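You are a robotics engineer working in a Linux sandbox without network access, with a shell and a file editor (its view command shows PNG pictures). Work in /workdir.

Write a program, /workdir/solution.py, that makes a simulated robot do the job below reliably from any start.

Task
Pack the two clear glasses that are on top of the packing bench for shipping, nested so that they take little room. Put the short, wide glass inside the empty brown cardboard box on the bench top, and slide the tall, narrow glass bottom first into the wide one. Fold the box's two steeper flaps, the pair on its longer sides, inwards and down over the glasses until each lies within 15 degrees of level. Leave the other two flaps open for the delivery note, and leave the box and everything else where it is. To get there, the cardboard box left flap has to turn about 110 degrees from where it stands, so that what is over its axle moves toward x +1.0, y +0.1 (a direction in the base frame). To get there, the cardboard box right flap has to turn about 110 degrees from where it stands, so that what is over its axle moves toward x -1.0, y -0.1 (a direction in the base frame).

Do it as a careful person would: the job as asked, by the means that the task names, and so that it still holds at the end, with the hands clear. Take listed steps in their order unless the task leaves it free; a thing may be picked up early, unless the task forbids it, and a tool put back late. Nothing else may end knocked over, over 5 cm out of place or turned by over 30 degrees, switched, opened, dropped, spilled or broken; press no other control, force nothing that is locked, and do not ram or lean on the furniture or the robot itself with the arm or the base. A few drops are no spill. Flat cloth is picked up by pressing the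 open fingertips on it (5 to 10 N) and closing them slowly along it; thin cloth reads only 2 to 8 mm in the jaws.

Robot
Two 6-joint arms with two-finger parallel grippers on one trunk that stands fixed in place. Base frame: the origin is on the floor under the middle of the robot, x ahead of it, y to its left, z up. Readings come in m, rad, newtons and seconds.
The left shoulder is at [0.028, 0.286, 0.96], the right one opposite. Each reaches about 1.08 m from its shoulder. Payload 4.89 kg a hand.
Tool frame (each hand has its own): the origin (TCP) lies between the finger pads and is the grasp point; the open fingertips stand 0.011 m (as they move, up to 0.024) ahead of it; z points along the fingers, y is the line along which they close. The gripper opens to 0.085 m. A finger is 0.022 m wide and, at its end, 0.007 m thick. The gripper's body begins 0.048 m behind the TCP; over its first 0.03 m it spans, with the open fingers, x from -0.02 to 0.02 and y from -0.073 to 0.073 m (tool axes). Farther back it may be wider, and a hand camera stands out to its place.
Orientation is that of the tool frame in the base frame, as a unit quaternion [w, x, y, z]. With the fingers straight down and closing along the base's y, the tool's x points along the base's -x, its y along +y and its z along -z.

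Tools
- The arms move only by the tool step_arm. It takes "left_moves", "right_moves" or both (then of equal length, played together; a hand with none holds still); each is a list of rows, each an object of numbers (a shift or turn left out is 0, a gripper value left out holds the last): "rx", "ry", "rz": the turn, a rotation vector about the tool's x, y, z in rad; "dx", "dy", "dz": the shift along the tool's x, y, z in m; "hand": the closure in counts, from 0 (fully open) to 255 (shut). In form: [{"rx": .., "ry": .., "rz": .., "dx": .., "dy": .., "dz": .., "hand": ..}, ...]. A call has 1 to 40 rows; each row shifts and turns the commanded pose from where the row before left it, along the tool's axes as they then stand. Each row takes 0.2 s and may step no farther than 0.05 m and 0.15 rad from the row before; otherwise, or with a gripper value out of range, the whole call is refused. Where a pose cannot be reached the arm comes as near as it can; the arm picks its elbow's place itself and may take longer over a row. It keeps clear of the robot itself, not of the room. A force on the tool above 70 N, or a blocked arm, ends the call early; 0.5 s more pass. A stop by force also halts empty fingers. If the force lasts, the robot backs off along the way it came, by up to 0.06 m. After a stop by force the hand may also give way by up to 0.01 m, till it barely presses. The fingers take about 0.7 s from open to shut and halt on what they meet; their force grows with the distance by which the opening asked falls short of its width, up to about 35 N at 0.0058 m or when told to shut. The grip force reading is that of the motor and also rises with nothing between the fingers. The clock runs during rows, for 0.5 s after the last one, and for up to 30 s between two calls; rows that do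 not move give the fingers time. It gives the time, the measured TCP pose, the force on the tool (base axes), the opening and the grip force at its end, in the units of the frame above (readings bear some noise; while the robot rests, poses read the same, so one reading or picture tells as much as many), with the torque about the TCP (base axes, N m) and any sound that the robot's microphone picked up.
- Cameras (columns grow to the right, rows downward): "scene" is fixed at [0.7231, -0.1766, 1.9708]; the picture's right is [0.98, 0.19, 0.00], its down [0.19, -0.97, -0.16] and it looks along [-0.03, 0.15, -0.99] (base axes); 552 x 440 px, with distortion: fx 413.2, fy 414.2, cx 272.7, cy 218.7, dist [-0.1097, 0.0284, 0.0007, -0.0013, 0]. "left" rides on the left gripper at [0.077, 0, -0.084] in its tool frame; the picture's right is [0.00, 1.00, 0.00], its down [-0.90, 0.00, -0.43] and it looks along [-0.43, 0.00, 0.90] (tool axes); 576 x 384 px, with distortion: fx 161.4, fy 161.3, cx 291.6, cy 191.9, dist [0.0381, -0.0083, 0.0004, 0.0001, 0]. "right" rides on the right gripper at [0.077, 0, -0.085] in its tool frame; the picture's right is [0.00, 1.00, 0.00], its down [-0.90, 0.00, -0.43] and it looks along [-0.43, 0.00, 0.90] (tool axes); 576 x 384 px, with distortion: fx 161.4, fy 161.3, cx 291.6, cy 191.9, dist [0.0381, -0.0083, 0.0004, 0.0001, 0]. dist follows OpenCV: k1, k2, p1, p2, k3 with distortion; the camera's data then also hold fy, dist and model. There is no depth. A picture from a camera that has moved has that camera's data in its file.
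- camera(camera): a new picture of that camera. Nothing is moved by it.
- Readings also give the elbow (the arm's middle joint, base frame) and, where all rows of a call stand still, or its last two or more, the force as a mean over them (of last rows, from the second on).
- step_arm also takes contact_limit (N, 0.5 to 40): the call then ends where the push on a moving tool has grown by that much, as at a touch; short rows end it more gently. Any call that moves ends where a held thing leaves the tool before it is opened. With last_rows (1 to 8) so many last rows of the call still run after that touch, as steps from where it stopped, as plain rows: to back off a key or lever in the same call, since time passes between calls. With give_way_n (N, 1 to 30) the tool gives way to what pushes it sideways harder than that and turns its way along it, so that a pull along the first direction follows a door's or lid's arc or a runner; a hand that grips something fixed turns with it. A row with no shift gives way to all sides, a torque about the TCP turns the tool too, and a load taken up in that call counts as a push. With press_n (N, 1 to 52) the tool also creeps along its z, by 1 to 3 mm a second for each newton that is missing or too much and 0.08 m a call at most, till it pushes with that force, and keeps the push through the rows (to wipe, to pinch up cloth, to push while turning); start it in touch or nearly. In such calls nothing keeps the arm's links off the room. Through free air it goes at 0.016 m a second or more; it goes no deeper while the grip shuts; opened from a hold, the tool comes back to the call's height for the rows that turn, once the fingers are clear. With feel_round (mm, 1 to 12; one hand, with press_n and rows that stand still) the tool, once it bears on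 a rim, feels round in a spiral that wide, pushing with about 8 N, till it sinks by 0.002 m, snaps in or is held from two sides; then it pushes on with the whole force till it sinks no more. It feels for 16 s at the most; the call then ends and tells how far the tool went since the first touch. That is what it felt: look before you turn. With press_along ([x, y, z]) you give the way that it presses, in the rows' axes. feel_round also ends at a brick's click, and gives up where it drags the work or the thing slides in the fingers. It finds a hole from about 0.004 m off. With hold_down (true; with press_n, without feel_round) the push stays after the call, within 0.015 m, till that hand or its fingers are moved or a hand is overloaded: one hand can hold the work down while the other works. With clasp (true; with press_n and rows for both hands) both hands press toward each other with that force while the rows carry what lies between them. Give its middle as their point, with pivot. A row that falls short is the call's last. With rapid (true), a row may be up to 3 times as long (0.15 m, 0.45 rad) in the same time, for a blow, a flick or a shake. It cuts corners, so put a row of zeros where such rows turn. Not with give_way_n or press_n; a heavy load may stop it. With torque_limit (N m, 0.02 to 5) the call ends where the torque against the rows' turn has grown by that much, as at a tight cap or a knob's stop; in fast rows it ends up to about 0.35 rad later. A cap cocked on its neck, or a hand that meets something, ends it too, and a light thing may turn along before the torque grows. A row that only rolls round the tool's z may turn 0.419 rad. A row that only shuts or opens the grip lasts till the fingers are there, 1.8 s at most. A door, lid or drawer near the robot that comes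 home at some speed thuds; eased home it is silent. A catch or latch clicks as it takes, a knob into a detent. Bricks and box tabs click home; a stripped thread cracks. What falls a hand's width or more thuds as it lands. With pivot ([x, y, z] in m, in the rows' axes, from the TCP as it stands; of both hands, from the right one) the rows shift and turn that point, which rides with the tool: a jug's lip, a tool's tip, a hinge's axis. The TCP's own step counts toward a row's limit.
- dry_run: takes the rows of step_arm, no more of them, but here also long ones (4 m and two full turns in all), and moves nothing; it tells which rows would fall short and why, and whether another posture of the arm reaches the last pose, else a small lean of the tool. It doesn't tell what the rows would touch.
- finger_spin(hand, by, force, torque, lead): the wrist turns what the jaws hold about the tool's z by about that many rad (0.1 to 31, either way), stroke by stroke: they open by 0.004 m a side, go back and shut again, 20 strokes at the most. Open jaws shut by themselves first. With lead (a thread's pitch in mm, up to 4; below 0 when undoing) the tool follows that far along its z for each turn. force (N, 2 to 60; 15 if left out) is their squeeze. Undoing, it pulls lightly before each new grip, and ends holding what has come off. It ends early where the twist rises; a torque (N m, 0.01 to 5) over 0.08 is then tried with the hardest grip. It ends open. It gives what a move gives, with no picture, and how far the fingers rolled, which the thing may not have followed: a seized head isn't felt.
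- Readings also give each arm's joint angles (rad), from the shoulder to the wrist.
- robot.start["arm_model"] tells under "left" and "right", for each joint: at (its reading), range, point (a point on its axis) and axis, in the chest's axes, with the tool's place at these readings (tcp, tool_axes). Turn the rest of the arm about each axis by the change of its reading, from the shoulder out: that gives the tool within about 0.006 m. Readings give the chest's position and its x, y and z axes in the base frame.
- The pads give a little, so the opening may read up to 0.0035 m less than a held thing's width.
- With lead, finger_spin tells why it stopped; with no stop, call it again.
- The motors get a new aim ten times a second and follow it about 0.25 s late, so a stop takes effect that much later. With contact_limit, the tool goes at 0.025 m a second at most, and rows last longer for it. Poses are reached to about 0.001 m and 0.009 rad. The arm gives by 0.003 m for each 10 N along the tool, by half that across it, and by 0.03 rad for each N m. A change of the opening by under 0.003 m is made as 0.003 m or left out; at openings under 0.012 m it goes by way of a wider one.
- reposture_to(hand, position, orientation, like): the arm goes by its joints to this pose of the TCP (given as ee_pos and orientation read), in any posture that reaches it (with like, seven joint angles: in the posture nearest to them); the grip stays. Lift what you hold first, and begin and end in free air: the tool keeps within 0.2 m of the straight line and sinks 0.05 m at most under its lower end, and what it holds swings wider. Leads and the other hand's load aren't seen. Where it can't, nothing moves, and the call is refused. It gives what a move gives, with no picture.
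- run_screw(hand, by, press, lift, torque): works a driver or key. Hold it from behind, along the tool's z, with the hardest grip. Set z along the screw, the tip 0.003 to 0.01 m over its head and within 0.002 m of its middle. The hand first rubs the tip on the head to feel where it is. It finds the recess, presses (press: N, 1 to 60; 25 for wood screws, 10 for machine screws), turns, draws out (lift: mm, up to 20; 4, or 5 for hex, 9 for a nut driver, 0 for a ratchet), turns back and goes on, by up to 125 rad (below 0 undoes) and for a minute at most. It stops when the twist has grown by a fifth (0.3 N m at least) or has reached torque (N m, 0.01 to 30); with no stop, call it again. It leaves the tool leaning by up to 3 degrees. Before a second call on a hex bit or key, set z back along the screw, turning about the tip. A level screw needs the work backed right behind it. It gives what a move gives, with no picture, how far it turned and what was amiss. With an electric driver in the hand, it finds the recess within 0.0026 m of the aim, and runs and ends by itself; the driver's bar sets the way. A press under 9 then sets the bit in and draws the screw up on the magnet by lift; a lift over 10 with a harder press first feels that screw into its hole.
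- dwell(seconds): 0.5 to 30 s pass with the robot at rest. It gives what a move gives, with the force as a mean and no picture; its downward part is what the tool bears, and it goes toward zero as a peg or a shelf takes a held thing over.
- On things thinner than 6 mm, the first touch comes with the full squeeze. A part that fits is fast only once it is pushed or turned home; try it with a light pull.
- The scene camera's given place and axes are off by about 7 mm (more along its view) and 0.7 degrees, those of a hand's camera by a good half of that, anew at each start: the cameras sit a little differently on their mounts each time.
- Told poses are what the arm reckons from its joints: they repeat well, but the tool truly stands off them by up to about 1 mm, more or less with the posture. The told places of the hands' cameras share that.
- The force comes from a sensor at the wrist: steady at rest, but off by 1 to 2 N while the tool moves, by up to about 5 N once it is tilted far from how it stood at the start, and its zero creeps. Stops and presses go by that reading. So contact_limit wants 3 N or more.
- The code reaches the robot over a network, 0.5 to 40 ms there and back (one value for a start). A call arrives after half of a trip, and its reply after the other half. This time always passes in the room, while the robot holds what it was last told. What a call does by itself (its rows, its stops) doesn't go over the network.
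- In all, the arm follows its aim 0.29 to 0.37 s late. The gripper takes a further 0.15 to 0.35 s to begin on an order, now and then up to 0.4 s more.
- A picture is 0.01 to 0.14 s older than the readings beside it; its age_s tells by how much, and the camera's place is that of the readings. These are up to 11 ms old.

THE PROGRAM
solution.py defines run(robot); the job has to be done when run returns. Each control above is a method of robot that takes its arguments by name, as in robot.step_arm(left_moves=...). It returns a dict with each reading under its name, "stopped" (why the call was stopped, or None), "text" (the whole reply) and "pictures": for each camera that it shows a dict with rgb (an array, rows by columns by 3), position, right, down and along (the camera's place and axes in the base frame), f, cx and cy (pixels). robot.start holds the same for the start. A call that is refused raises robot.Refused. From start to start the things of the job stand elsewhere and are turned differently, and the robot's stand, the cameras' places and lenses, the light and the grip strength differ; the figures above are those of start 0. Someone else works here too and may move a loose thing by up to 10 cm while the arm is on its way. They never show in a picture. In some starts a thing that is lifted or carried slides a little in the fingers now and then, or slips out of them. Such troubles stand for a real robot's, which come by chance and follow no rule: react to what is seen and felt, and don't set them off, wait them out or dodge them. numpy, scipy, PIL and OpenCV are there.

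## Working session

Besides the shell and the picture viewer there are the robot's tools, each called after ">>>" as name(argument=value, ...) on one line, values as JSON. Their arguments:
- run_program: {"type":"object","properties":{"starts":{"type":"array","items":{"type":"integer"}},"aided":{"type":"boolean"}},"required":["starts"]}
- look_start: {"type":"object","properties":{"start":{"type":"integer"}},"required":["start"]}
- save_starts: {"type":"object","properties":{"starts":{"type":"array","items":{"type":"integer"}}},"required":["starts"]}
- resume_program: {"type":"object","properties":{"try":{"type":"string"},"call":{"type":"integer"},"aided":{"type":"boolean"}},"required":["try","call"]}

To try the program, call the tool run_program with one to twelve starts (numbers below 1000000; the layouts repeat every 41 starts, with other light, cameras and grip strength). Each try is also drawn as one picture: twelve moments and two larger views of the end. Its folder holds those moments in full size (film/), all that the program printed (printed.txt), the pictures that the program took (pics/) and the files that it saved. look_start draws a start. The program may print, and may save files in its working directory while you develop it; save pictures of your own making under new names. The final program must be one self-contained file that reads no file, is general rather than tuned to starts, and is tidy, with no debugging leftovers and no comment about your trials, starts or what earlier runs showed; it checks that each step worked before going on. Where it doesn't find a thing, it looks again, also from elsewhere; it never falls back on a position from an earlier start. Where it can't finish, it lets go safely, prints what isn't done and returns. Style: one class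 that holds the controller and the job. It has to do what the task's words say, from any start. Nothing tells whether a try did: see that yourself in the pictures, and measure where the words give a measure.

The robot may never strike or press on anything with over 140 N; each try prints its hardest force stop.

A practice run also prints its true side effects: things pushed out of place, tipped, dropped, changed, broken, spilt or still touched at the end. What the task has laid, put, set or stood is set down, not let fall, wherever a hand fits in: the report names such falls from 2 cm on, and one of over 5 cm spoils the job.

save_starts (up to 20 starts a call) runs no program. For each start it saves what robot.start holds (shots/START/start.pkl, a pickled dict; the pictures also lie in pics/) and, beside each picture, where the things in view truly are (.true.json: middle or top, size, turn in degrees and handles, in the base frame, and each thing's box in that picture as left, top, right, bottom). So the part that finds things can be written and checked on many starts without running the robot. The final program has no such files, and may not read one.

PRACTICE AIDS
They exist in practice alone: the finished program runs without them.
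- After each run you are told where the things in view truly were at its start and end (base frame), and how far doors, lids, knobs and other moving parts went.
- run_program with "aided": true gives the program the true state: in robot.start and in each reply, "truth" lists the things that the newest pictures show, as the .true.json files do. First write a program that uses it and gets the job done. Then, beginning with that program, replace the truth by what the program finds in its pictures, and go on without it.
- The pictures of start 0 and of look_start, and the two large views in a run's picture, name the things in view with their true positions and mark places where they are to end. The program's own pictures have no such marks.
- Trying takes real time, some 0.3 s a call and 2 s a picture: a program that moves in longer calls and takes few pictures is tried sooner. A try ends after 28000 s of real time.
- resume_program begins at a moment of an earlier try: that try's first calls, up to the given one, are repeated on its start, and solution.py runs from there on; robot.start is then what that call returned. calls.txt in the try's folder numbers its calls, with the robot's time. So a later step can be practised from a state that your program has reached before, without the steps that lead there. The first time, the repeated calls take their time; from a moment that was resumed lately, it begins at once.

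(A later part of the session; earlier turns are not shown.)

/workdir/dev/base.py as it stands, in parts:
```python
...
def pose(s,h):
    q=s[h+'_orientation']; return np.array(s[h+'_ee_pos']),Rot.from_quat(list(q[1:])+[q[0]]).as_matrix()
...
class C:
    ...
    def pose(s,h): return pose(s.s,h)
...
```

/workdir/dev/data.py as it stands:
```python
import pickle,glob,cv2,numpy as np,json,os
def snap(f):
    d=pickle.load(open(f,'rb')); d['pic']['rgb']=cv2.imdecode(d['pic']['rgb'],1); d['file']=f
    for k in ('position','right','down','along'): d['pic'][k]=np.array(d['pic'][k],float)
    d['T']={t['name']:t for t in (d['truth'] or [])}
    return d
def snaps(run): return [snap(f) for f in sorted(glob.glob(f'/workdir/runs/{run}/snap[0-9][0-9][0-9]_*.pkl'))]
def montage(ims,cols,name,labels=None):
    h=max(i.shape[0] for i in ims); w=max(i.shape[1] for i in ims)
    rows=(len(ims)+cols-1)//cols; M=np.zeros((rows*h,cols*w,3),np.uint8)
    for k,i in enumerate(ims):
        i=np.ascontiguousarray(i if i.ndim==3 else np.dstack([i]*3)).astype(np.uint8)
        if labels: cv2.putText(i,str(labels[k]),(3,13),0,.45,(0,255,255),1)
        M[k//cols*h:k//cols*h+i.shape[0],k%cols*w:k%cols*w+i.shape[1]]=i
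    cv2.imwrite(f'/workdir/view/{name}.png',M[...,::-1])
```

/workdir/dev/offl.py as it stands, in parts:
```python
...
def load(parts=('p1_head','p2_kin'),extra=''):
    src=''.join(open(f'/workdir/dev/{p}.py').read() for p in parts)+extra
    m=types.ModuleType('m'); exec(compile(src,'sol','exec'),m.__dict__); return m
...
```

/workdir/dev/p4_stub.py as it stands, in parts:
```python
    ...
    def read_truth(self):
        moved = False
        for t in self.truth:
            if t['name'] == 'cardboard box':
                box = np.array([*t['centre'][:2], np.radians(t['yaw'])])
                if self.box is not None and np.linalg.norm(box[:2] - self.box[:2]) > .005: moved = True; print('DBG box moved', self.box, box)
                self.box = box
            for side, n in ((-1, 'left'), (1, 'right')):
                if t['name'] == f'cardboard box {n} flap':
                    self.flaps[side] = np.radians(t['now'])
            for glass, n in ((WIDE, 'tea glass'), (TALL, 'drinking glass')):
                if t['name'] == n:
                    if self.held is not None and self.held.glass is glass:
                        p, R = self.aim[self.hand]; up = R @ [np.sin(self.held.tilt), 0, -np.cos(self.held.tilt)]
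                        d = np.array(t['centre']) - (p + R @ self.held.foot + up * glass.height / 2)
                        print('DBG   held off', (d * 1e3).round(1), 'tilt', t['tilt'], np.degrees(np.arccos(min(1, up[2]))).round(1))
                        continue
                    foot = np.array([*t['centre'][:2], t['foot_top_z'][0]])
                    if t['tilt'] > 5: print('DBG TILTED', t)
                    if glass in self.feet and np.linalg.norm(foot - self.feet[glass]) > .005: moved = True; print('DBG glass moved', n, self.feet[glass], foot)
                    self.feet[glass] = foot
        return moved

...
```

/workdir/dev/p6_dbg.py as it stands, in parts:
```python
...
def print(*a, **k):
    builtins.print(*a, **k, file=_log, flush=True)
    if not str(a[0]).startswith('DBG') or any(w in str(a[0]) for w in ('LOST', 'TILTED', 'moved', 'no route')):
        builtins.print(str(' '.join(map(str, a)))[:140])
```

>>> run_program(starts=[16,17,18,19,41,44,45,48,50,52,56,60], aided=true)

```text
start 16: the program ran to its end; ended at 117 s after 66 calls; force stops 0; side effects: none; picture: runs/006_start16/film.png
truly, at the start (base frame, m): tea glass middle [0.984, -0.256, 0.866], turned 8.0 degrees; cardboard box middle [0.829, 0.085, 0.906], turned 107.0 degrees; drinking glass middle [0.771, -0.296, 0.879], turned 126.0 degrees; cardboard box left flap middle [0.866, -0.037, 1.048], turned to 25.0 degrees (shut -90.0, open 60.0); cardboard box right flap middle [0.792, 0.207, 1.048], turned to 25.0 degrees (shut -90.0, open 60.0); cardboard box back flap middle [0.662, 0.035, 1.027], turned to 60.0 degrees (shut -90.0, open 60.0)
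truly, at the end (base frame, m): cardboard box middle [0.829, 0.085, 0.906], turned 107.0 degrees; drinking glass middle [0.812, 0.086, 0.897], turned 21.0 degrees; cardboard box left flap middle [0.841, 0.046, 0.995], turned to -87.9 degrees (shut -90.0, open 60.0); cardboard box right flap middle [0.817, 0.124, 0.993], turned to -90.0 degrees (shut -90.0, open 60.0)
truly, parts that move: cardboard box left flap turns from -90 (shut) to 60 (open) degrees: 25 at the start, -87.9 to 25.1 on the way, -87.9 at the end; cardboard box right flap turns from -90 (shut) to 60 (open) degrees: 25 at the start, -90 to 25 on the way, -90 at the end; cardboard box back flap turns from -90 (shut) to 60 (open) degrees: 60 at the start, 60 to 60 on the way, 60 at the end; cardboard box front flap turns from -90 (shut) to 60 (open) degrees: 60 at the start, 60 to 60 on the way, 60 at the end; hire remotes drawer slides from 0 (shut) to 312 (open) mm: 0 at the start, 0 to 0 on the way, 0 at the end; brackets drawer slides from 0 (shut) to 312 (open) mm: 0 at the start, 0 to 0 on the way, 0 at the end
DONE

start 17: the program ran to its end; ended at 155 s after 86 calls; force stops 0; side effects: none; picture: runs/006_start17/film.png
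truly, at the start (base frame, m): tea glass middle [0.974, 0.023, 0.866], turned -133.0 degrees; cardboard box middle [0.819, 0.226, 0.906], turned 91.0 degrees; drinking glass middle [0.84, -0.004, 0.879], turned -139.0 degrees; cardboard box left flap middle [0.821, 0.098, 1.048], turned to 25.0 degrees (shut -90.0, open 60.0); cardboard box right flap middle [0.817, 0.354, 1.048], turned to 25.0 degrees (shut -90.0, open 60.0); cardboard box back flap middle [0.645, 0.224, 1.027], turned to 60.0 degrees (shut -90.0, open 60.0)
truly, at the end (base frame, m): cardboard box middle [0.819, 0.226, 0.906], turned 91.0 degrees; cardboard box left flap middle [0.82, 0.185, 0.995], turned to -87.9 degrees (shut -90.0, open 60.0); cardboard box right flap middle [0.819, 0.267, 0.993], turned to -90.0 degrees (shut -90.0, open 60.0)
truly, parts that move: cardboard box left flap turns from -90 (shut) to 60 (open) degrees: 25 at the start, -87.9 to 25.1 on the way, -87.9 at the end; cardboard box right flap turns from -90 (shut) to 60 (open) degrees: 25 at the start, -90 to 25 on the way, -90 at the end; cardboard box back flap turns from -90 (shut) to 60 (open) degrees: 60 at the start, 60 to 60 on the way, 60 at the end; cardboard box front flap turns from -90 (shut) to 60 (open) degrees: 60 at the start, 60 to 60 on the way, 60 at the end; brackets drawer slides from 0 (shut) to 312 (open) mm: 0 at the start, 0 to 0 on the way, 0 at the end; hire remotes drawer slides from 0 (shut) to 312 (open) mm: 0 at the start, 0 to 0 on the way, 0 at the end; bag sealer arm turns from 36 (shut) to 0 (open) degrees: 36 at the start, 36 to 36 on the way, 36 at the end
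DONE

start 18: the program ran to its end; ended at 164 s after 89 calls; force stops 0; side effects: none; picture: runs/006_start18/film.png
truly, at the start (base frame, m): tea glass middle [0.923, -0.308, 0.866], turned 170.0 degrees; cardboard box middle [0.786, 0.025, 0.906], turned 62.0 degrees; drinking glass middle [0.7, -0.353, 0.879], turned 16.0 degrees; cardboard box left flap middle [0.725, -0.088, 1.048], turned to 25.0 degrees (shut -90.0, open 60.0); cardboard box right flap middle [0.847, 0.138, 1.048], turned to 25.0 degrees (shut -90.0, open 60.0); cardboard box back flap middle [0.632, 0.108, 1.027], turned to 60.0 degrees (shut -90.0, open 60.0)
truly, at the end (base frame, m): cardboard box middle [0.786, 0.025, 0.906], turned 62.0 degrees; cardboard box left flap middle [0.767, -0.011, 0.993], turned to -89.2 degrees (shut -90.0, open 60.0); cardboard box right flap middle [0.806, 0.061, 0.996], turned to -86.7 degrees (shut -90.0, open 60.0)
truly, parts that move: cardboard box left flap turns from -90 (shut) to 60 (open) degrees: 25 at the start, -89.2 to 25 on the way, -89.2 at the end; cardboard box right flap turns from -90 (shut) to 60 (open) degrees: 25 at the start, -86.7 to 25.1 on the way, -86.7 at the end; cardboard box back flap turns from -90 (shut) to 60 (open) degrees: 60 at the start, 60 to 60 on the way, 60 at the end; cardboard box front flap turns from -90 (shut) to 60 (open) degrees: 60 at the start, 60 to 60 on the way, 60 at the end; hire remotes drawer slides from 0 (shut) to 312 (open) mm: 0 at the start, 0 to 0 on the way, 0 at the end; brackets drawer slides from 0 (shut) to 312 (open) mm: 0 at the start, 0 to 0 on the way, 0 at the end; bag sealer arm turns from 36 (shut) to 0 (open) degrees: 36 at the start, 36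 to 36 on the way, 36 at the end
DONE

start 19: the program ran to its end; ended at 126 s after 66 calls; force stops 0; side effects: none; picture: runs/006_start19/film.png
truly, at the start (base frame, m): tea glass middle [1.029, -0.342, 0.866], turned 89.0 degrees; cardboard box middle [0.955, -0.13, 0.906], turned 91.0 degrees; drinking glass middle [0.737, -0.408, 0.879], turned -121.0 degrees; cardboard box left flap middle [0.956, -0.258, 1.048], turned to 25.0 degrees (shut -90.0, open 60.0); cardboard box right flap middle [0.954, -0.002, 1.048], turned to 25.0 degrees (shut -90.0, open 60.0)
truly, at the end (base frame, m): tea glass middle [0.93, -0.123, 0.872], turned 29.0 degrees; cardboard box middle [0.955, -0.13, 0.906], turned 91.0 degrees; drinking glass middle [0.93, -0.125, 0.897], turned 142.0 degrees; cardboard box left flap middle [0.955, -0.171, 0.995], turned to -87.9 degrees (shut -90.0, open 60.0); cardboard box right flap middle [0.955, -0.089, 0.993], turned to -90.0 degrees (shut -90.0, open 60.0)
truly, parts that move: cardboard box left flap turns from -90 (shut) to 60 (open) degrees: 25 at the start, -87.9 to 25.1 on the way, -87.9 at the end; cardboard box right flap turns from -90 (shut) to 60 (open) degrees: 25 at the start, -90 to 25 on the way, -90 at the end; cardboard box back flap turns from -90 (shut) to 60 (open) degrees: 60 at the start, 60 to 60 on the way, 60 at the end; hire remotes drawer slides from 0 (shut) to 312 (open) mm: 0 at the start, 0 to 0 on the way, 0 at the end; cardboard box front flap turns from -90 (shut) to 60 (open) degrees: 60 at the start, 60 to 60 on the way, 60 at the end; brackets drawer slides from 0 (shut) to 312 (open) mm: 0 at the start, 0 to 0 on the way, 0 at the end
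DONE

start 41: the program ran to its end; ended at 236 s after 125 calls; force stops 0; side effects: none; picture: runs/006_start41/film.png
truly, at the start (base frame, m): tea glass middle [0.998, -0.206, 0.866], turned -99.0 degrees; cardboard box middle [0.879, 0.043, 0.906], turned 4.0 degrees; drinking glass middle [0.876, -0.28, 0.879], turned -41.0 degrees; cardboard box left flap middle [0.751, 0.035, 1.048], turned to 25.0 degrees (shut -90.0, open 60.0); cardboard box right flap middle [1.007, 0.051, 1.048], turned to 25.0 degrees (shut -90.0, open 60.0)
truly, at the end (base frame, m): cardboard box middle [0.881, 0.04, 0.906], turned 2.0 degrees; cardboard box left flap middle [0.84, 0.039, 0.993], turned to -89.9 degrees (shut -90.0, open 60.0); cardboard box right flap middle [0.922, 0.042, 0.995], turned to -87.8 degrees (shut -90.0, open 60.0)
truly, parts that move: cardboard box left flap turns from -90 (shut) to 60 (open) degrees: 25 at the start, -89.9 to 25.1 on the way, -89.9 at the end; cardboard box right flap turns from -90 (shut) to 60 (open) degrees: 25 at the start, -87.8 to 25.1 on the way, -87.8 at the end; cardboard box front flap turns from -90 (shut) to 60 (open) degrees: 60 at the start, 60 to 60 on the way, 60 at the end; hire remotes drawer slides from 0 (shut) to 312 (open) mm: 0 at the start, 0 to 0 on the way, 0 at the end; brackets drawer slides from 0 (shut) to 312 (open) mm: 0 at the start, 0 to 0 on the way, 0 at the end; cardboard box back flap turns from -90 (shut) to 60 (open) degrees: 60 at the start, 60 to 60 on the way, 60 at the end; bag sealer arm turns from 36 (shut) to 0 (open) degrees: 36 at the start, 36 to 36 on the way, 36 at the end
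DBG LOST
DONE

start 44: the program ran to its end; ended at 127 s after 69 calls; force stops 0; side effects: none; picture: runs/006_start44/film.png
truly, at the start (base frame, m): tea glass middle [0.865, -0.167, 0.866], turned -155.0 degrees; cardboard box middle [0.857, 0.125, 0.906], turned 117.0 degrees; drinking glass middle [0.652, -0.321, 0.879], turned 24.0 degrees; cardboard box left flap middle [0.914, 0.011, 1.048], turned to 25.0 degrees (shut -90.0, open 60.0); cardboard box right flap middle [0.8, 0.239, 1.048], turned to 25.0 degrees (shut -90.0, open 60.0); cardboard box back flap middle [0.701, 0.047, 1.027], turned to 60.0 degrees (shut -90.0, open 60.0)
truly, at the end (base frame, m): cardboard box middle [0.857, 0.125, 0.906], turned 117.0 degrees; drinking glass middle [0.822, 0.104, 0.897], turned -58.0 degrees; cardboard box left flap middle [0.875, 0.088, 0.995], turned to -87.9 degrees (shut -90.0, open 60.0); cardboard box right flap middle [0.839, 0.162, 0.993], turned to -90.0 degrees (shut -90.0, open 60.0)
truly, parts that move: cardboard box left flap turns from -90 (shut) to 60 (open) degrees: 25 at the start, -87.9 to 25.1 on the way, -87.9 at the end; cardboard box right flap turns from -90 (shut) to 60 (open) degrees: 25 at the start, -90 to 25 on the way, -90 at the end; cardboard box back flap turns from -90 (shut) to 60 (open) degrees: 60 at the start, 60 to 60 on the way, 60 at the end; hire remotes drawer slides from 0 (shut) to 312 (open) mm: 0 at the start, 0 to 0 on the way, 0 at the end; cardboard box front flap turns from -90 (shut) to 60 (open) degrees: 60 at the start, 60 to 60 on the way, 60 at the end; brackets drawer slides from 0 (shut) to 312 (open) mm: 0 at the start, 0 to 0 on the way, 0 at the end; bag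 sealer arm turns from 36 (shut) to 0 (open) degrees: 36 at the start, 36 to 36 on the way, 36 at the end
DONE

start 45: the program ran to its end; ended at 205 s after 114 calls; force stops 0; side effects: none; picture: runs/006_start45/film.png
truly, at the start (base frame, m): tea glass middle [0.932, -0.13, 0.866], turned -70.0 degrees; cardboard box middle [0.871, 0.108, 0.906], turned -129.0 degrees; drinking glass middle [0.875, -0.285, 0.879], turned 69.0 degrees; cardboard box left flap middle [0.951, 0.207, 1.048], turned to 25.0 degrees (shut -90.0, open 60.0); cardboard box right flap middle [0.791, 0.009, 1.048], turned to 25.0 degrees (shut -90.0, open 60.0)
truly, at the end (base frame, m): cardboard box middle [0.871, 0.108, 0.906], turned -129.0 degrees; cardboard box left flap middle [0.897, 0.14, 0.996], turned to -86.9 degrees (shut -90.0, open 60.0); cardboard box right flap middle [0.845, 0.076, 0.993], turned to -89.3 degrees (shut -90.0, open 60.0)
truly, parts that move: cardboard box left flap turns from -90 (shut) to 60 (open) degrees: 25 at the start, -86.9 to 25.1 on the way, -86.9 at the end; cardboard box right flap turns from -90 (shut) to 60 (open) degrees: 25 at the start, -89.3 to 25 on the way, -89.3 at the end; cardboard box front flap turns from -90 (shut) to 60 (open) degrees: 60 at the start, 60 to 60 on the way, 60 at the end; cardboard box back flap turns from -90 (shut) to 60 (open) degrees: 60 at the start, 60 to 60 on the way, 60 at the end; hire remotes drawer slides from 0 (shut) to 312 (open) mm: 0 at the start, 0 to 0 on the way, 0 at the end; brackets drawer slides from 0 (shut) to 312 (open) mm: 0 at the start, 0 to 0 on the way, 0 at the end; bag sealer arm turns from 36 (shut) to 0 (open) degrees: 36 at the start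, 36 to 36 on the way, 36 at the end
DBG glass moved tea glass [ 0.731 -0.185  0.82 ] [ 0.718 -0.243  0.82 ]
DONE

start 48: the program ran to its end; ended at 121 s after 66 calls; force stops 0; side effects: none; picture: runs/006_start48/film.png
truly, at the start (base frame, m): tea glass middle [0.798, -0.309, 0.866], turned -103.0 degrees; cardboard box middle [0.89, 0.026, 0.906], turned -74.0 degrees; drinking glass middle [0.921, -0.351, 0.879], turned 133.0 degrees; cardboard box left flap middle [0.855, 0.149, 1.048], turned to 25.0 degrees (shut -90.0, open 60.0); cardboard box right flap middle [0.925, -0.097, 1.048], turned to 25.0 degrees (shut -90.0, open 60.0); cardboard box front flap middle [0.722, -0.022, 1.027], turned to 60.0 degrees (shut -90.0, open 60.0)
truly, at the end (base frame, m): tea glass middle [0.856, 0.024, 0.872], turned -73.0 degrees; cardboard box middle [0.89, 0.026, 0.906], turned -74.0 degrees; drinking glass middle [0.855, 0.023, 0.897], turned 141.0 degrees; cardboard box left flap middle [0.879, 0.065, 0.993], turned to -90.0 degrees (shut -90.0, open 60.0); cardboard box right flap middle [0.901, -0.013, 0.995], turned to -87.9 degrees (shut -90.0, open 60.0)
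truly, parts that move: cardboard box left flap turns from -90 (shut) to 60 (open) degrees: 25 at the start, -90 to 25 on the way, -90 at the end; cardboard box right flap turns from -90 (shut) to 60 (open) degrees: 25 at the start, -87.9 to 25.1 on the way, -87.9 at the end; cardboard box front flap turns from -90 (shut) to 60 (open) degrees: 60 at the start, 60 to 60 on the way, 60 at the end; hire remotes drawer slides from 0 (shut) to 312 (open) mm: 0 at the start, 0 to 0 on the way, 0 at the end; brackets drawer slides from 0 (shut) to 312 (open) mm: 0 at the start, 0 to 0 on the way, 0 at the end; cardboard box back flap turns from -90 (shut) to 60 (open) degrees: 60 at the start, 60 to 60 on the way, 60 at the end
DONE

start 50: the program ran to its end; ended at 170 s after 93 calls; force stops 0; side effects: none; picture: runs/006_start50/film.png
truly, at the start (base frame, m): tea glass middle [0.833, -0.321, 0.866], turned -72.0 degrees; cardboard box middle [0.822, 0.092, 0.906], turned 13.0 degrees; drinking glass middle [0.709, -0.212, 0.879], turned 124.0 degrees; cardboard box left flap middle [0.697, 0.064, 1.048], turned to 25.0 degrees (shut -90.0, open 60.0); cardboard box right flap middle [0.947, 0.12, 1.048], turned to 25.0 degrees (shut -90.0, open 60.0); cardboard box back flap middle [0.784, 0.262, 1.027], turned to 60.0 degrees (shut -90.0, open 60.0)
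truly, at the end (base frame, m): cardboard box middle [0.822, 0.092, 0.906], turned 12.0 degrees; cardboard box left flap middle [0.782, 0.083, 0.993], turned to -89.3 degrees (shut -90.0, open 60.0); cardboard box right flap middle [0.862, 0.101, 0.996], turned to -86.8 degrees (shut -90.0, open 60.0)
truly, parts that move: cardboard box left flap turns from -90 (shut) to 60 (open) degrees: 25 at the start, -89.3 to 25 on the way, -89.3 at the end; cardboard box right flap turns from -90 (shut) to 60 (open) degrees: 25 at the start, -86.8 to 25.1 on the way, -86.8 at the end; cardboard box back flap turns from -90 (shut) to 60 (open) degrees: 60 at the start, 60 to 60 on the way, 60 at the end; cardboard box front flap turns from -90 (shut) to 60 (open) degrees: 60 at the start, 60 to 60 on the way, 60 at the end; hire remotes drawer slides from 0 (shut) to 312 (open) mm: 0 at the start, 0 to 0 on the way, 0 at the end; brackets drawer slides from 0 (shut) to 312 (open) mm: 0 at the start, 0 to 0 on the way, 0 at the end; bag sealer arm turns from 36 (shut) to 0 (open) degrees: 36 at the start, 36 to 36 on the way, 36 at the end
DBG glass moved tea glass [ 0.833 -0.321  0.82 ] [ 0.799 -0.263  0.82 ]
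DONE

start 52: the program ran to its end; ended at 116 s after 65 calls; force stops 0; side effects: none; picture: runs/006_start52/film.png
truly, at the start (base frame, m): tea glass middle [0.937, -0.337, 0.866], turned 127.0 degrees; cardboard box middle [0.855, 0.065, 0.906], turned -74.0 degrees; drinking glass middle [0.714, -0.347, 0.879], turned -103.0 degrees; cardboard box left flap middle [0.82, 0.188, 1.048], turned to 25.0 degrees (shut -90.0, open 60.0); cardboard box right flap middle [0.89, -0.058, 1.048], turned to 25.0 degrees (shut -90.0, open 60.0); cardboard box front flap middle [0.687, 0.017, 1.027], turned to 60.0 degrees (shut -90.0, open 60.0)
truly, at the end (base frame, m): cardboard box middle [0.855, 0.065, 0.906], turned -74.0 degrees; drinking glass middle [0.829, 0.059, 0.897], turned 152.0 degrees; cardboard box left flap middle [0.844, 0.104, 0.993], turned to -89.7 degrees (shut -90.0, open 60.0); cardboard box right flap middle [0.866, 0.026, 0.995], turned to -87.5 degrees (shut -90.0, open 60.0)
truly, parts that move: cardboard box left flap turns from -90 (shut) to 60 (open) degrees: 25 at the start, -89.7 to 25 on the way, -89.7 at the end; cardboard box right flap turns from -90 (shut) to 60 (open) degrees: 25 at the start, -87.5 to 25.1 on the way, -87.5 at the end; cardboard box front flap turns from -90 (shut) to 60 (open) degrees: 60 at the start, 60 to 60 on the way, 60 at the end; hire remotes drawer slides from 0 (shut) to 312 (open) mm: 0 at the start, 0 to 0 on the way, 0 at the end; cardboard box back flap turns from -90 (shut) to 60 (open) degrees: 60 at the start, 60 to 60 on the way, 60 at the end; brackets drawer slides from 0 (shut) to 312 (open) mm: 0 at the start, 0 to 0 on the way, 0 at the end
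DONE

start 56: the program ran to its end; ended at 113 s after 65 calls; force stops 0; side effects: none; picture: runs/006_start56/film.png
truly, at the start (base frame, m): tea glass middle [0.945, -0.105, 0.866], turned 174.0 degrees; cardboard box middle [0.88, 0.127, 0.906], turned -62.0 degrees; drinking glass middle [0.844, -0.152, 0.879], turned 80.0 degrees; cardboard box left flap middle [0.82, 0.24, 1.048], turned to 25.0 degrees (shut -90.0, open 60.0); cardboard box right flap middle [0.94, 0.014, 1.048], turned to 25.0 degrees (shut -90.0, open 60.0)
truly, at the end (base frame, m): cardboard box middle [0.88, 0.127, 0.906], turned -62.0 degrees; drinking glass middle [0.845, 0.108, 0.897], turned 88.0 degrees; cardboard box left flap middle [0.861, 0.163, 0.993], turned to -89.7 degrees (shut -90.0, open 60.0); cardboard box right flap middle [0.899, 0.091, 0.995], turned to -87.5 degrees (shut -90.0, open 60.0)
truly, parts that move: cardboard box left flap turns from -90 (shut) to 60 (open) degrees: 25 at the start, -89.7 to 25 on the way, -89.7 at the end; cardboard box right flap turns from -90 (shut) to 60 (open) degrees: 25 at the start, -87.5 to 25.1 on the way, -87.5 at the end; cardboard box front flap turns from -90 (shut) to 60 (open) degrees: 60 at the start, 60 to 60 on the way, 60 at the end; cardboard box back flap turns from -90 (shut) to 60 (open) degrees: 60 at the start, 60 to 60 on the way, 60 at the end; brackets drawer slides from 0 (shut) to 312 (open) mm: 0 at the start, 0 to 0 on the way, 0 at the end; bag sealer arm turns from 36 (shut) to 0 (open) degrees: 36 at the start, 36 to 36 on the way, 36 at the end; hire remotes drawer slides from 0 (shut) to 312 (open) mm: 0 at the start, 0 to 0 on the way, 0 at the end
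DONE

start 60: the program ran to its end; ended at 120 s after 66 calls; force stops 0; side effects: none; picture: runs/006_start60/film.png
truly, at the start (base frame, m): tea glass middle [1.029, -0.342, 0.866], turned 89.0 degrees; cardboard box middle [0.955, -0.13, 0.906], turned 91.0 degrees; drinking glass middle [0.737, -0.408, 0.879], turned -121.0 degrees; cardboard box left flap middle [0.956, -0.258, 1.048], turned to 25.0 degrees (shut -90.0, open 60.0); cardboard box right flap middle [0.954, -0.002, 1.048], turned to 25.0 degrees (shut -90.0, open 60.0)
truly, at the end (base frame, m): tea glass middle [0.937, -0.13, 0.872], turned 32.0 degrees; cardboard box middle [0.955, -0.13, 0.906], turned 91.0 degrees; drinking glass middle [0.937, -0.13, 0.897], turned 157.0 degrees; cardboard box left flap middle [0.955, -0.171, 0.993], turned to -89.8 degrees (shut -90.0, open 60.0); cardboard box right flap middle [0.955, -0.089, 0.995], turned to -87.5 degrees (shut -90.0, open 60.0)
truly, parts that move: cardboard box left flap turns from -90 (shut) to 60 (open) degrees: 25 at the start, -89.8 to 25.1 on the way, -89.8 at the end; cardboard box right flap turns from -90 (shut) to 60 (open) degrees: 25 at the start, -87.5 to 25.1 on the way, -87.5 at the end; cardboard box back flap turns from -90 (shut) to 60 (open) degrees: 60 at the start, 60 to 60 on the way, 60 at the end; hire remotes drawer slides from 0 (shut) to 312 (open) mm: 0 at the start, 0 to 0 on the way, 0 at the end; cardboard box front flap turns from -90 (shut) to 60 (open) degrees: 60 at the start, 60 to 60 on the way, 60 at the end; brackets drawer slides from 0 (shut) to 312 (open) mm: 0 at the start, 0 to 0 on the way, 0 at the end
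DBG glass moved tea glass [ 0.93011415 -0.12243317  0.824     ] [ 0.937 -0.13   0.826]
DONE
```

```bash
cd /workdir; for d in runs/006_*; do echo -n "$d: "; grep -E "transfer" $d/log.txt | awk '{printf "%s/%s/%s/%s ", $3,$6,$8,$14}'; echo; grep "held off" $d/log.txt | sed 's/DBG   held off//' | awk '{printf "%s |", $0}' | sed 's/  */ /g' | sed 's/tilt //g' | tr '|' '\n' | uniq | python3 -c "
import sys,re
o=[]
for l in sys.stdin:
    v=[float(x) for x in re.findall(r'-?\d+\.?\d*',l)]
    if len(v)==5 and (max(map(abs,v[:3]))>2.6 or abs(v[3]-v[4])>2): o.append(str(v))
print('   ',' '.join(o))"; done; grep -B6 -A6 LOST runs/006_start41/log.txt | cut -c1-160; cd dev; python3 -c "
from data import *
for r in ('006_start41','006_start50'):
  print([(s['tag'],s['T']['cardboard box']['centre'][:2],s['T']['cardboard box']['yaw']) for s in snaps(r) if s['name']=='scene' and 'cardboard box' in s['T']])
"
```

```text
runs/006_start16: short/right/20.0/False tall/right/25.0/False 
    
runs/006_start17: short/right/35.0/True short/left/15.0/False tall/left/5.0/False 
    
runs/006_start18: short/right/-10.0/True short/left/35.0/False tall/right/20.0/False 
    
runs/006_start19: short/right/20.0/False tall/right/20.0/False 
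    
runs/006_start41: short/right/50.0/True short/left/15.0/False tall/right/-10.0/True tall/left/10.0/False tall/left/10.0/False 
    [-1.3, -2.9, -1.9, 18.0, 19.0] [-0.3, -2.9, -1.9, 18.0, 19.0] [1.9, -2.2, -2.9, 4.0, 0.1]
runs/006_start44: short/right/10.0/False tall/left/20.0/False 
    
runs/006_start45: short/right/-10.0/True short/left/15.0/False short/left/15.0/False tall/right/-10.0/True tall/left/10.0/False 
    
runs/006_start48: short/right/15.0/False tall/right/15.0/False 
    
runs/006_start50: short/right/25.0/True short/right/25.0/True short/left/30.0/False tall/left/30.0/False 
    
runs/006_start52: short/right/20.0/False tall/right/15.0/False 
    
runs/006_start56: short/right/15.0/False tall/right/20.0/False 
    
runs/006_start60: short/right/20.0/False tall/right/25.0/False 
    [3.9, -3.4, 0.1, 6.0, 0.1] [3.8, -3.6, -0.1, 6.0, 0.0]
DBG   send left 9 t 142.8 [0.9 0.6 0.4] [ 0.4 -2.2 -6. ] [0.0, 0.3, -0.1] 0.0852  []
DBG   send left 5 t 144.5 [ 0.3  0.6 -0.3] [ 1.1 -5.2 -0.6] [-0.2, 0.6, -0.1] 0.0852  []
DBG   send left 1 t 145.4 [ 0.4  0.8 -0.1] [-0.5 -2.9 -0.7] [-0.1, 0.7, -0.6] 0.0852  []
DBG   send left 10 t 148.1 [0.8 0.7 0.3] [ 1.3 -4.6 -2.4] [-0.3, 0.1, 0.2] 0.0852  []
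DBG   held off [-0.2  0.8 -0.1] tilt 0 0.1
DBG   send left 5 t 152.3 [0.9 0.2 0. ] [-0.5 -1.3 -2. ] [-0.3, 0.0, -0.6] 0.0048 stopped in row 5 (left hand): the held thing left the tool; the commanded pose
DBG LOST
DBG transfer tall narrow glass left tilt 10.0 value 0.0213 pick 0.0238 relay False
DBG  route left clear [26.5 26.5 26.6]
DBG   send left 8 t 156.8 [-0.  -0.1  0.2] [ 0.5 -5.3  5.3] [-0.2, 0.2, -0.2] 0.0852  []
DBG   send left 1 t 157.7 [-0.  -0.1  0.1] [ 1.3 -5.4 -2.9] [-0.1, 0.0, -0.3] 0.0852  []
DBG   send left 10 t 160.3 [ 0.2 -0.1  0.3] [ 1.  -4.3 -2.3] [0.0, 0.4, -0.5] 0.0852  []
DBG   held off [ 0.  -0.  -0.1] tilt 0 0.1
[('survey', [0.879, 0.043], 4.0), ('glance', [0.879, 0.043], 4.0), ('glance', [0.879, 0.043], 4.0), ('glance', [0.879, 0.043], 4.0), ('glance', [0.879, 0.043], 4.0), ('glance', [0.879, 0.043], 4.0), ('glance', [0.879, 0.043], 4.0), ('glance', [0.879, 0.043], 4.0), ('glance', [0.879, 0.043], 4.0), ('glance', [0.879, 0.043], 4.0), ('glance', [0.879, 0.043], 4.0), ('glance', [0.879, 0.043], 3.0), ('glance', [0.879, 0.043], 3.0), ('glance', [0.879, 0.043], 3.0), ('glance', [0.881, 0.04], 2.0), ('end', [0.881, 0.04], 2.0)]
[('survey', [0.822, 0.092], 13.0), ('glance', [0.822, 0.092], 13.0), ('glance', [0.822, 0.092], 13.0), ('glance', [0.822, 0.092], 13.0), ('glance', [0.822, 0.092], 13.0), ('glance', [0.822, 0.092], 13.0), ('glance', [0.822, 0.092], 12.0), ('glance', [0.822, 0.092], 12.0), ('glance', [0.822, 0.092], 12.0), ('glance', [0.822, 0.092], 12.0), ('glance', [0.822, 0.092], 12.0), ('glance', [0.822, 0.092], 12.0), ('end', [0.822, 0.092], 12.0)]
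```

```bash
cd /workdir/dev; python3 -c "
from data import *
ims=[];lab=[]
for r in ['006_start16','006_start17','006_start41','006_start48','006_start52','006_start60']:
    S=[s for s in snaps(r) if s['name']!='scene']
    rel=[i for i,s in enumerate(S) if s['tag']=='released']
    w=[i for i in rel if S[i]['T'].get('tea glass',{'centre':[0,0,0]})['centre'][2]>.868][0]
    t=rel[-1]
    for i in (w-1,w,t-2,t-1,t):
        ims.append(cv2.resize(S[i]['pic']['rgb'][140:320,200:385],None,fx=1.6,fy=1.6,interpolation=cv2.INTER_CUBIC)); lab.append(r[-2:]+S[i]['tag'])
montage(ims,5,'m',lab)
"
```

```text
(no output)
```

View /workdir/view/m.png

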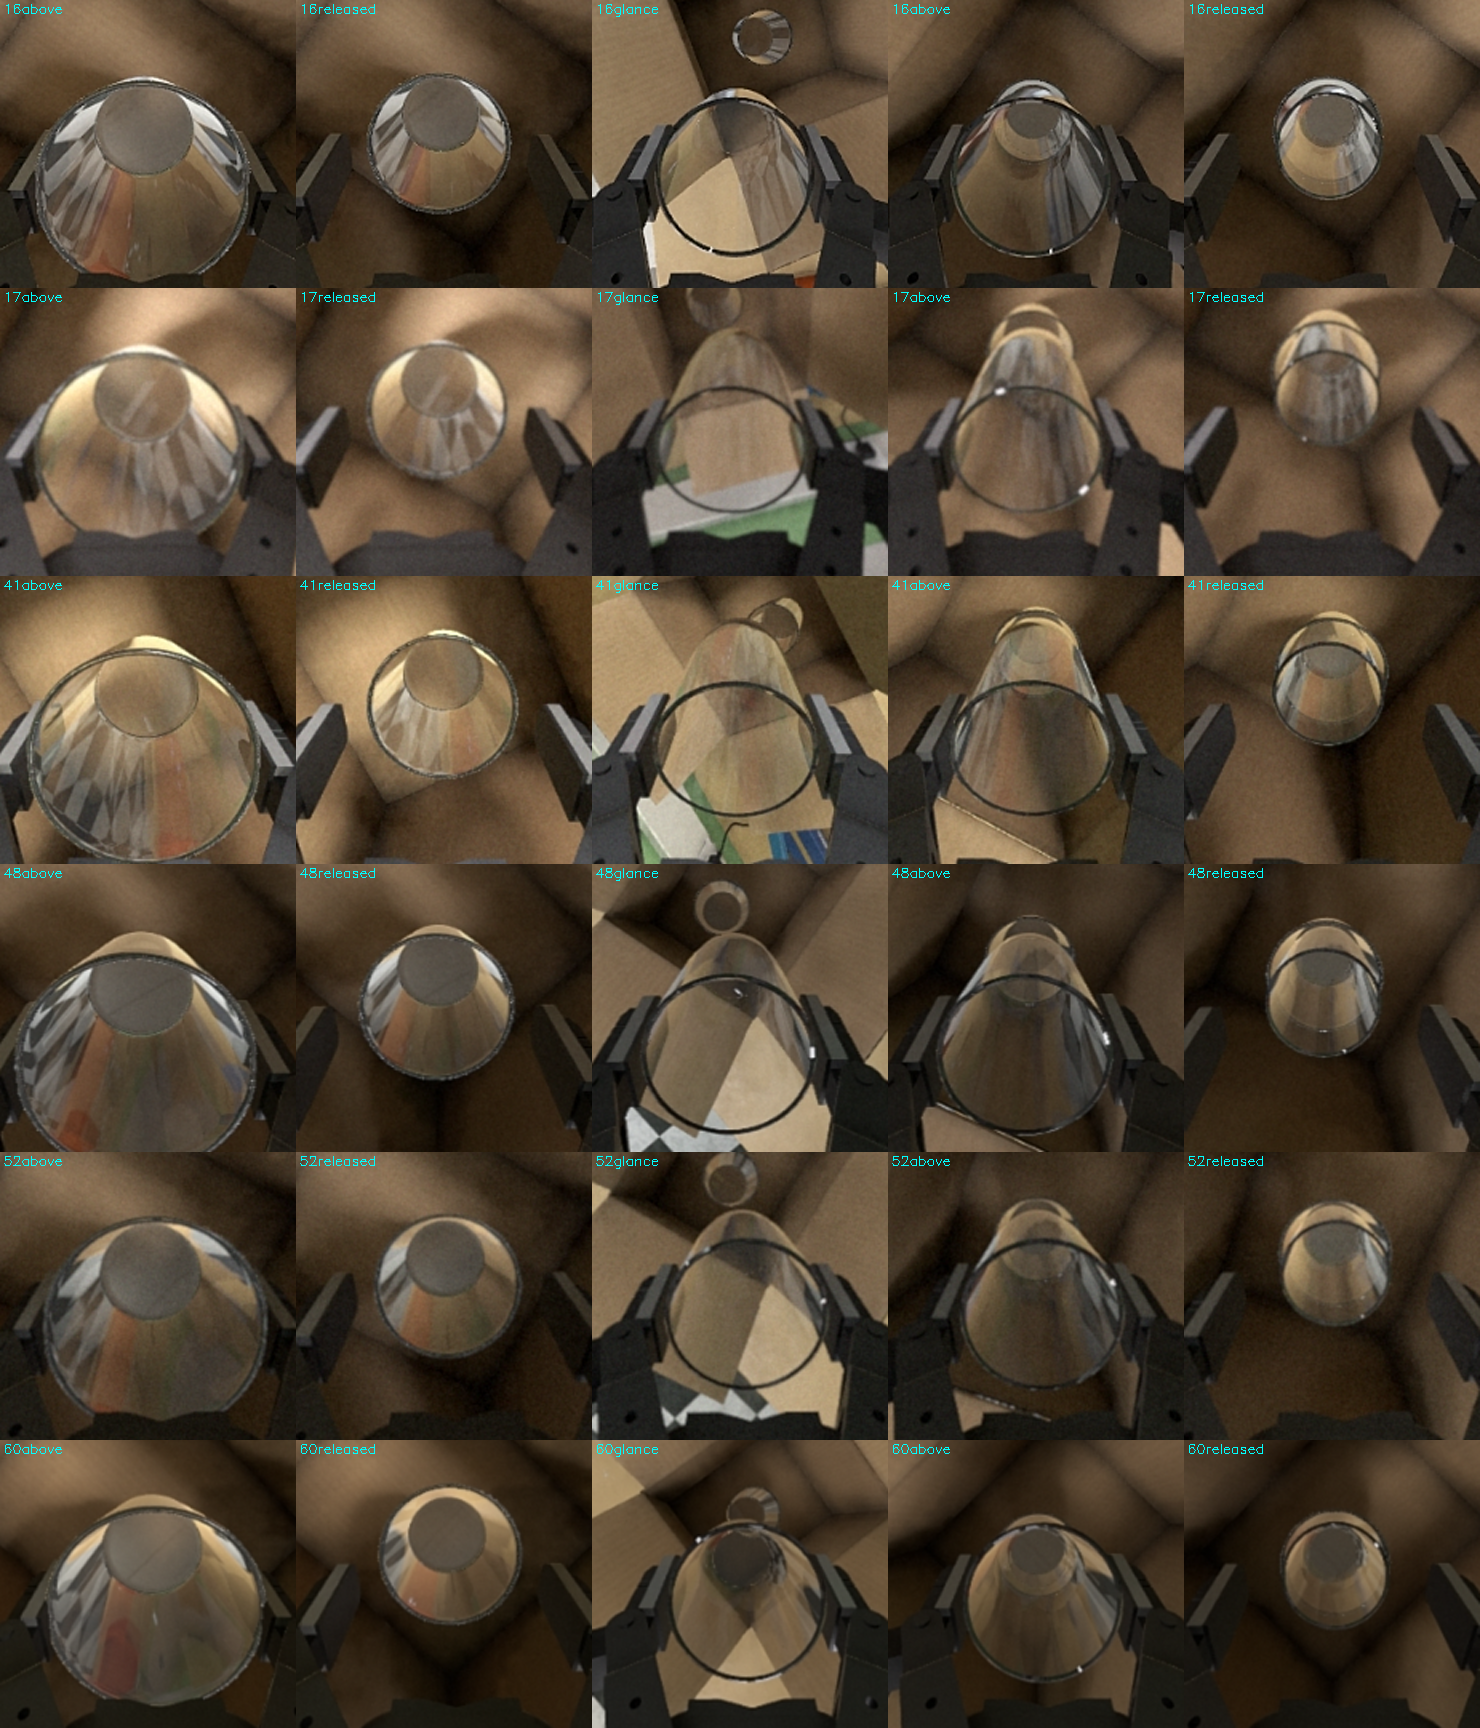

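```bash
cd /workdir/dev; python3 -c "
from data import *
from base import pose,Rot
np.set_printoptions(precision=2,suppress=True,linewidth=150)
for r in ['006_start16','006_start17','006_start41']:
  for h in ('right','left'):
    A=[];B=[]
    for s in snaps(r):
        if s['name']!=h: continue
        c=s['pic']; C=np.c_[c['right'],c['down'],c['along']]
        for L,(p,R) in ((A,pose(s['state'],h)),(B,s['aim'][h])):
            L.append(np.r_[(c['position']-p)@R*1e3,Rot.from_matrix(R.T@C).as_rotvec()*1e3])
    if A: print(r,h,len(A),'read',np.mean(A,0),np.std(A,0),'aim',np.std(B,0))
for s in range(5):
    st=pickle.load(open(f'/workdir/shots/{s}/start.pkl','rb'))
    for h in ('right','left'):
        c=st['pictures'][h]; p,R=pose(st,h); C=np.c_[c['right'],c['down'],c['along']]
        print(s,h,(c['position']-p)@R*1e3,Rot.from_matrix(R.T@C).as_rotvec()*1e3,c['f'],c['cx'],c['cy'],c['dist'],c['rgb'].shape)
ims=[]
for r in ['006_start16','006_start17','006_start41','006_start48']:
    S=[s for s in snaps(r) if s['name']=='right' and s['tag']=='survey2'][0]
    ims.append(cv2.resize((255*(S['pic']['rgb'][205:345,170:410]/255.)**.6).astype(np.uint8),None,fx=3,fy=3,interpolation=cv2.INTER_CUBIC))
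montage(ims,2,'m')
"
```

```text
006_start16 right 18 read [  76.83    0.19  -85.21 -348.5  -349.24 1543.04] [0.44 0.46 0.26 0.82 1.06 0.83] aim [0.51 0.52 0.44 2.02 1.85 1.93]
006_start17 right 8 read [  77.58    0.57  -85.12 -348.96 -349.74 1541.8 ] [0.36 0.2  0.19 0.95 0.99 0.41] aim [0.54 0.32 0.4  1.86 2.53 1.6 ]
006_start17 left 16 read [  76.56    0.16  -84.53 -348.33 -348.96 1541.72] [0.81 0.94 0.23 0.92 1.01 0.8 ] aim [0.83 1.04 0.44 1.74 1.71 2.03]
006_start41 right 14 read [  77.03    0.05  -84.86 -349.2  -348.5  1543.97] [0.73 0.28 0.29 0.67 1.   0.6 ] aim [0.83 0.42 0.58 1.9  2.38 1.54]
006_start41 left 20 read [  76.65   -0.59  -84.58 -348.52 -349.31 1543.94] [0.56 0.57 0.22 1.09 0.55 0.68] aim [0.63 0.64 0.32 2.12 2.09 2.03]
0 right [ 76.76   0.35 -85.51] [-348.14 -349.63 1543.01] 161.4 291.6 191.9 [ 0.04 -0.01  0.    0.    0.  ] (384, 576, 3)
0 left [ 77.5    1.29 -84.8 ] [-350.49 -349.89 1543.52] 161.4 291.6 191.9 [ 0.04 -0.01  0.    0.    0.  ] (384, 576, 3)
1 right [ 77.2  -0.8 -85.2] [-348.24 -349.53 1541.31] 161.4 291.6 191.9 [ 0.04 -0.01  0.    0.    0.  ] (384, 576, 3)
1 left [ 77.7  -1.2 -84.5] [-348.2  -347.89 1540.67] 161.4 291.6 191.9 [ 0.04 -0.01  0.    0.    0.  ] (384, 576, 3)
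2 right [ 77.5   0.3 -85.4] [-347.37 -349.79 1542.23] 161.4 291.6 191.9 [ 0.04 -0.01  0.    0.    0.  ] (384, 576, 3)
2 left [ 78.    0.7 -84.6] [-347.88 -349.51 1541.74] 161.4 291.6 191.9 [ 0.04 -0.01  0.    0.    0.  ] (384, 576, 3)
3 right [ 76.8   0.3 -85.1] [-349.54 -349.88 1542.97] 161.4 291.6 191.9 [ 0.04 -0.01  0.    0.    0.  ] (384, 576, 3)
3 left [ 76.9   1.1 -84.7] [-349.03 -349.36 1542.59] 161.4 291.6 191.9 [ 0.04 -0.01  0.    0.    0.  ] (384, 576, 3)
4 right [ 77.37  -0.38 -85.05] [-348.31 -350.79 1542.09] 161.4 291.6 191.9 [ 0.04 -0.01  0.    0.    0.  ] (384, 576, 3)
4 left [ 76.8   -1.15 -83.5 ] [-349.05 -350.19 1541.86] 161.4 291.6 191.9 [ 0.04 -0.01  0.    0.    0.  ] (384, 576, 3)
```

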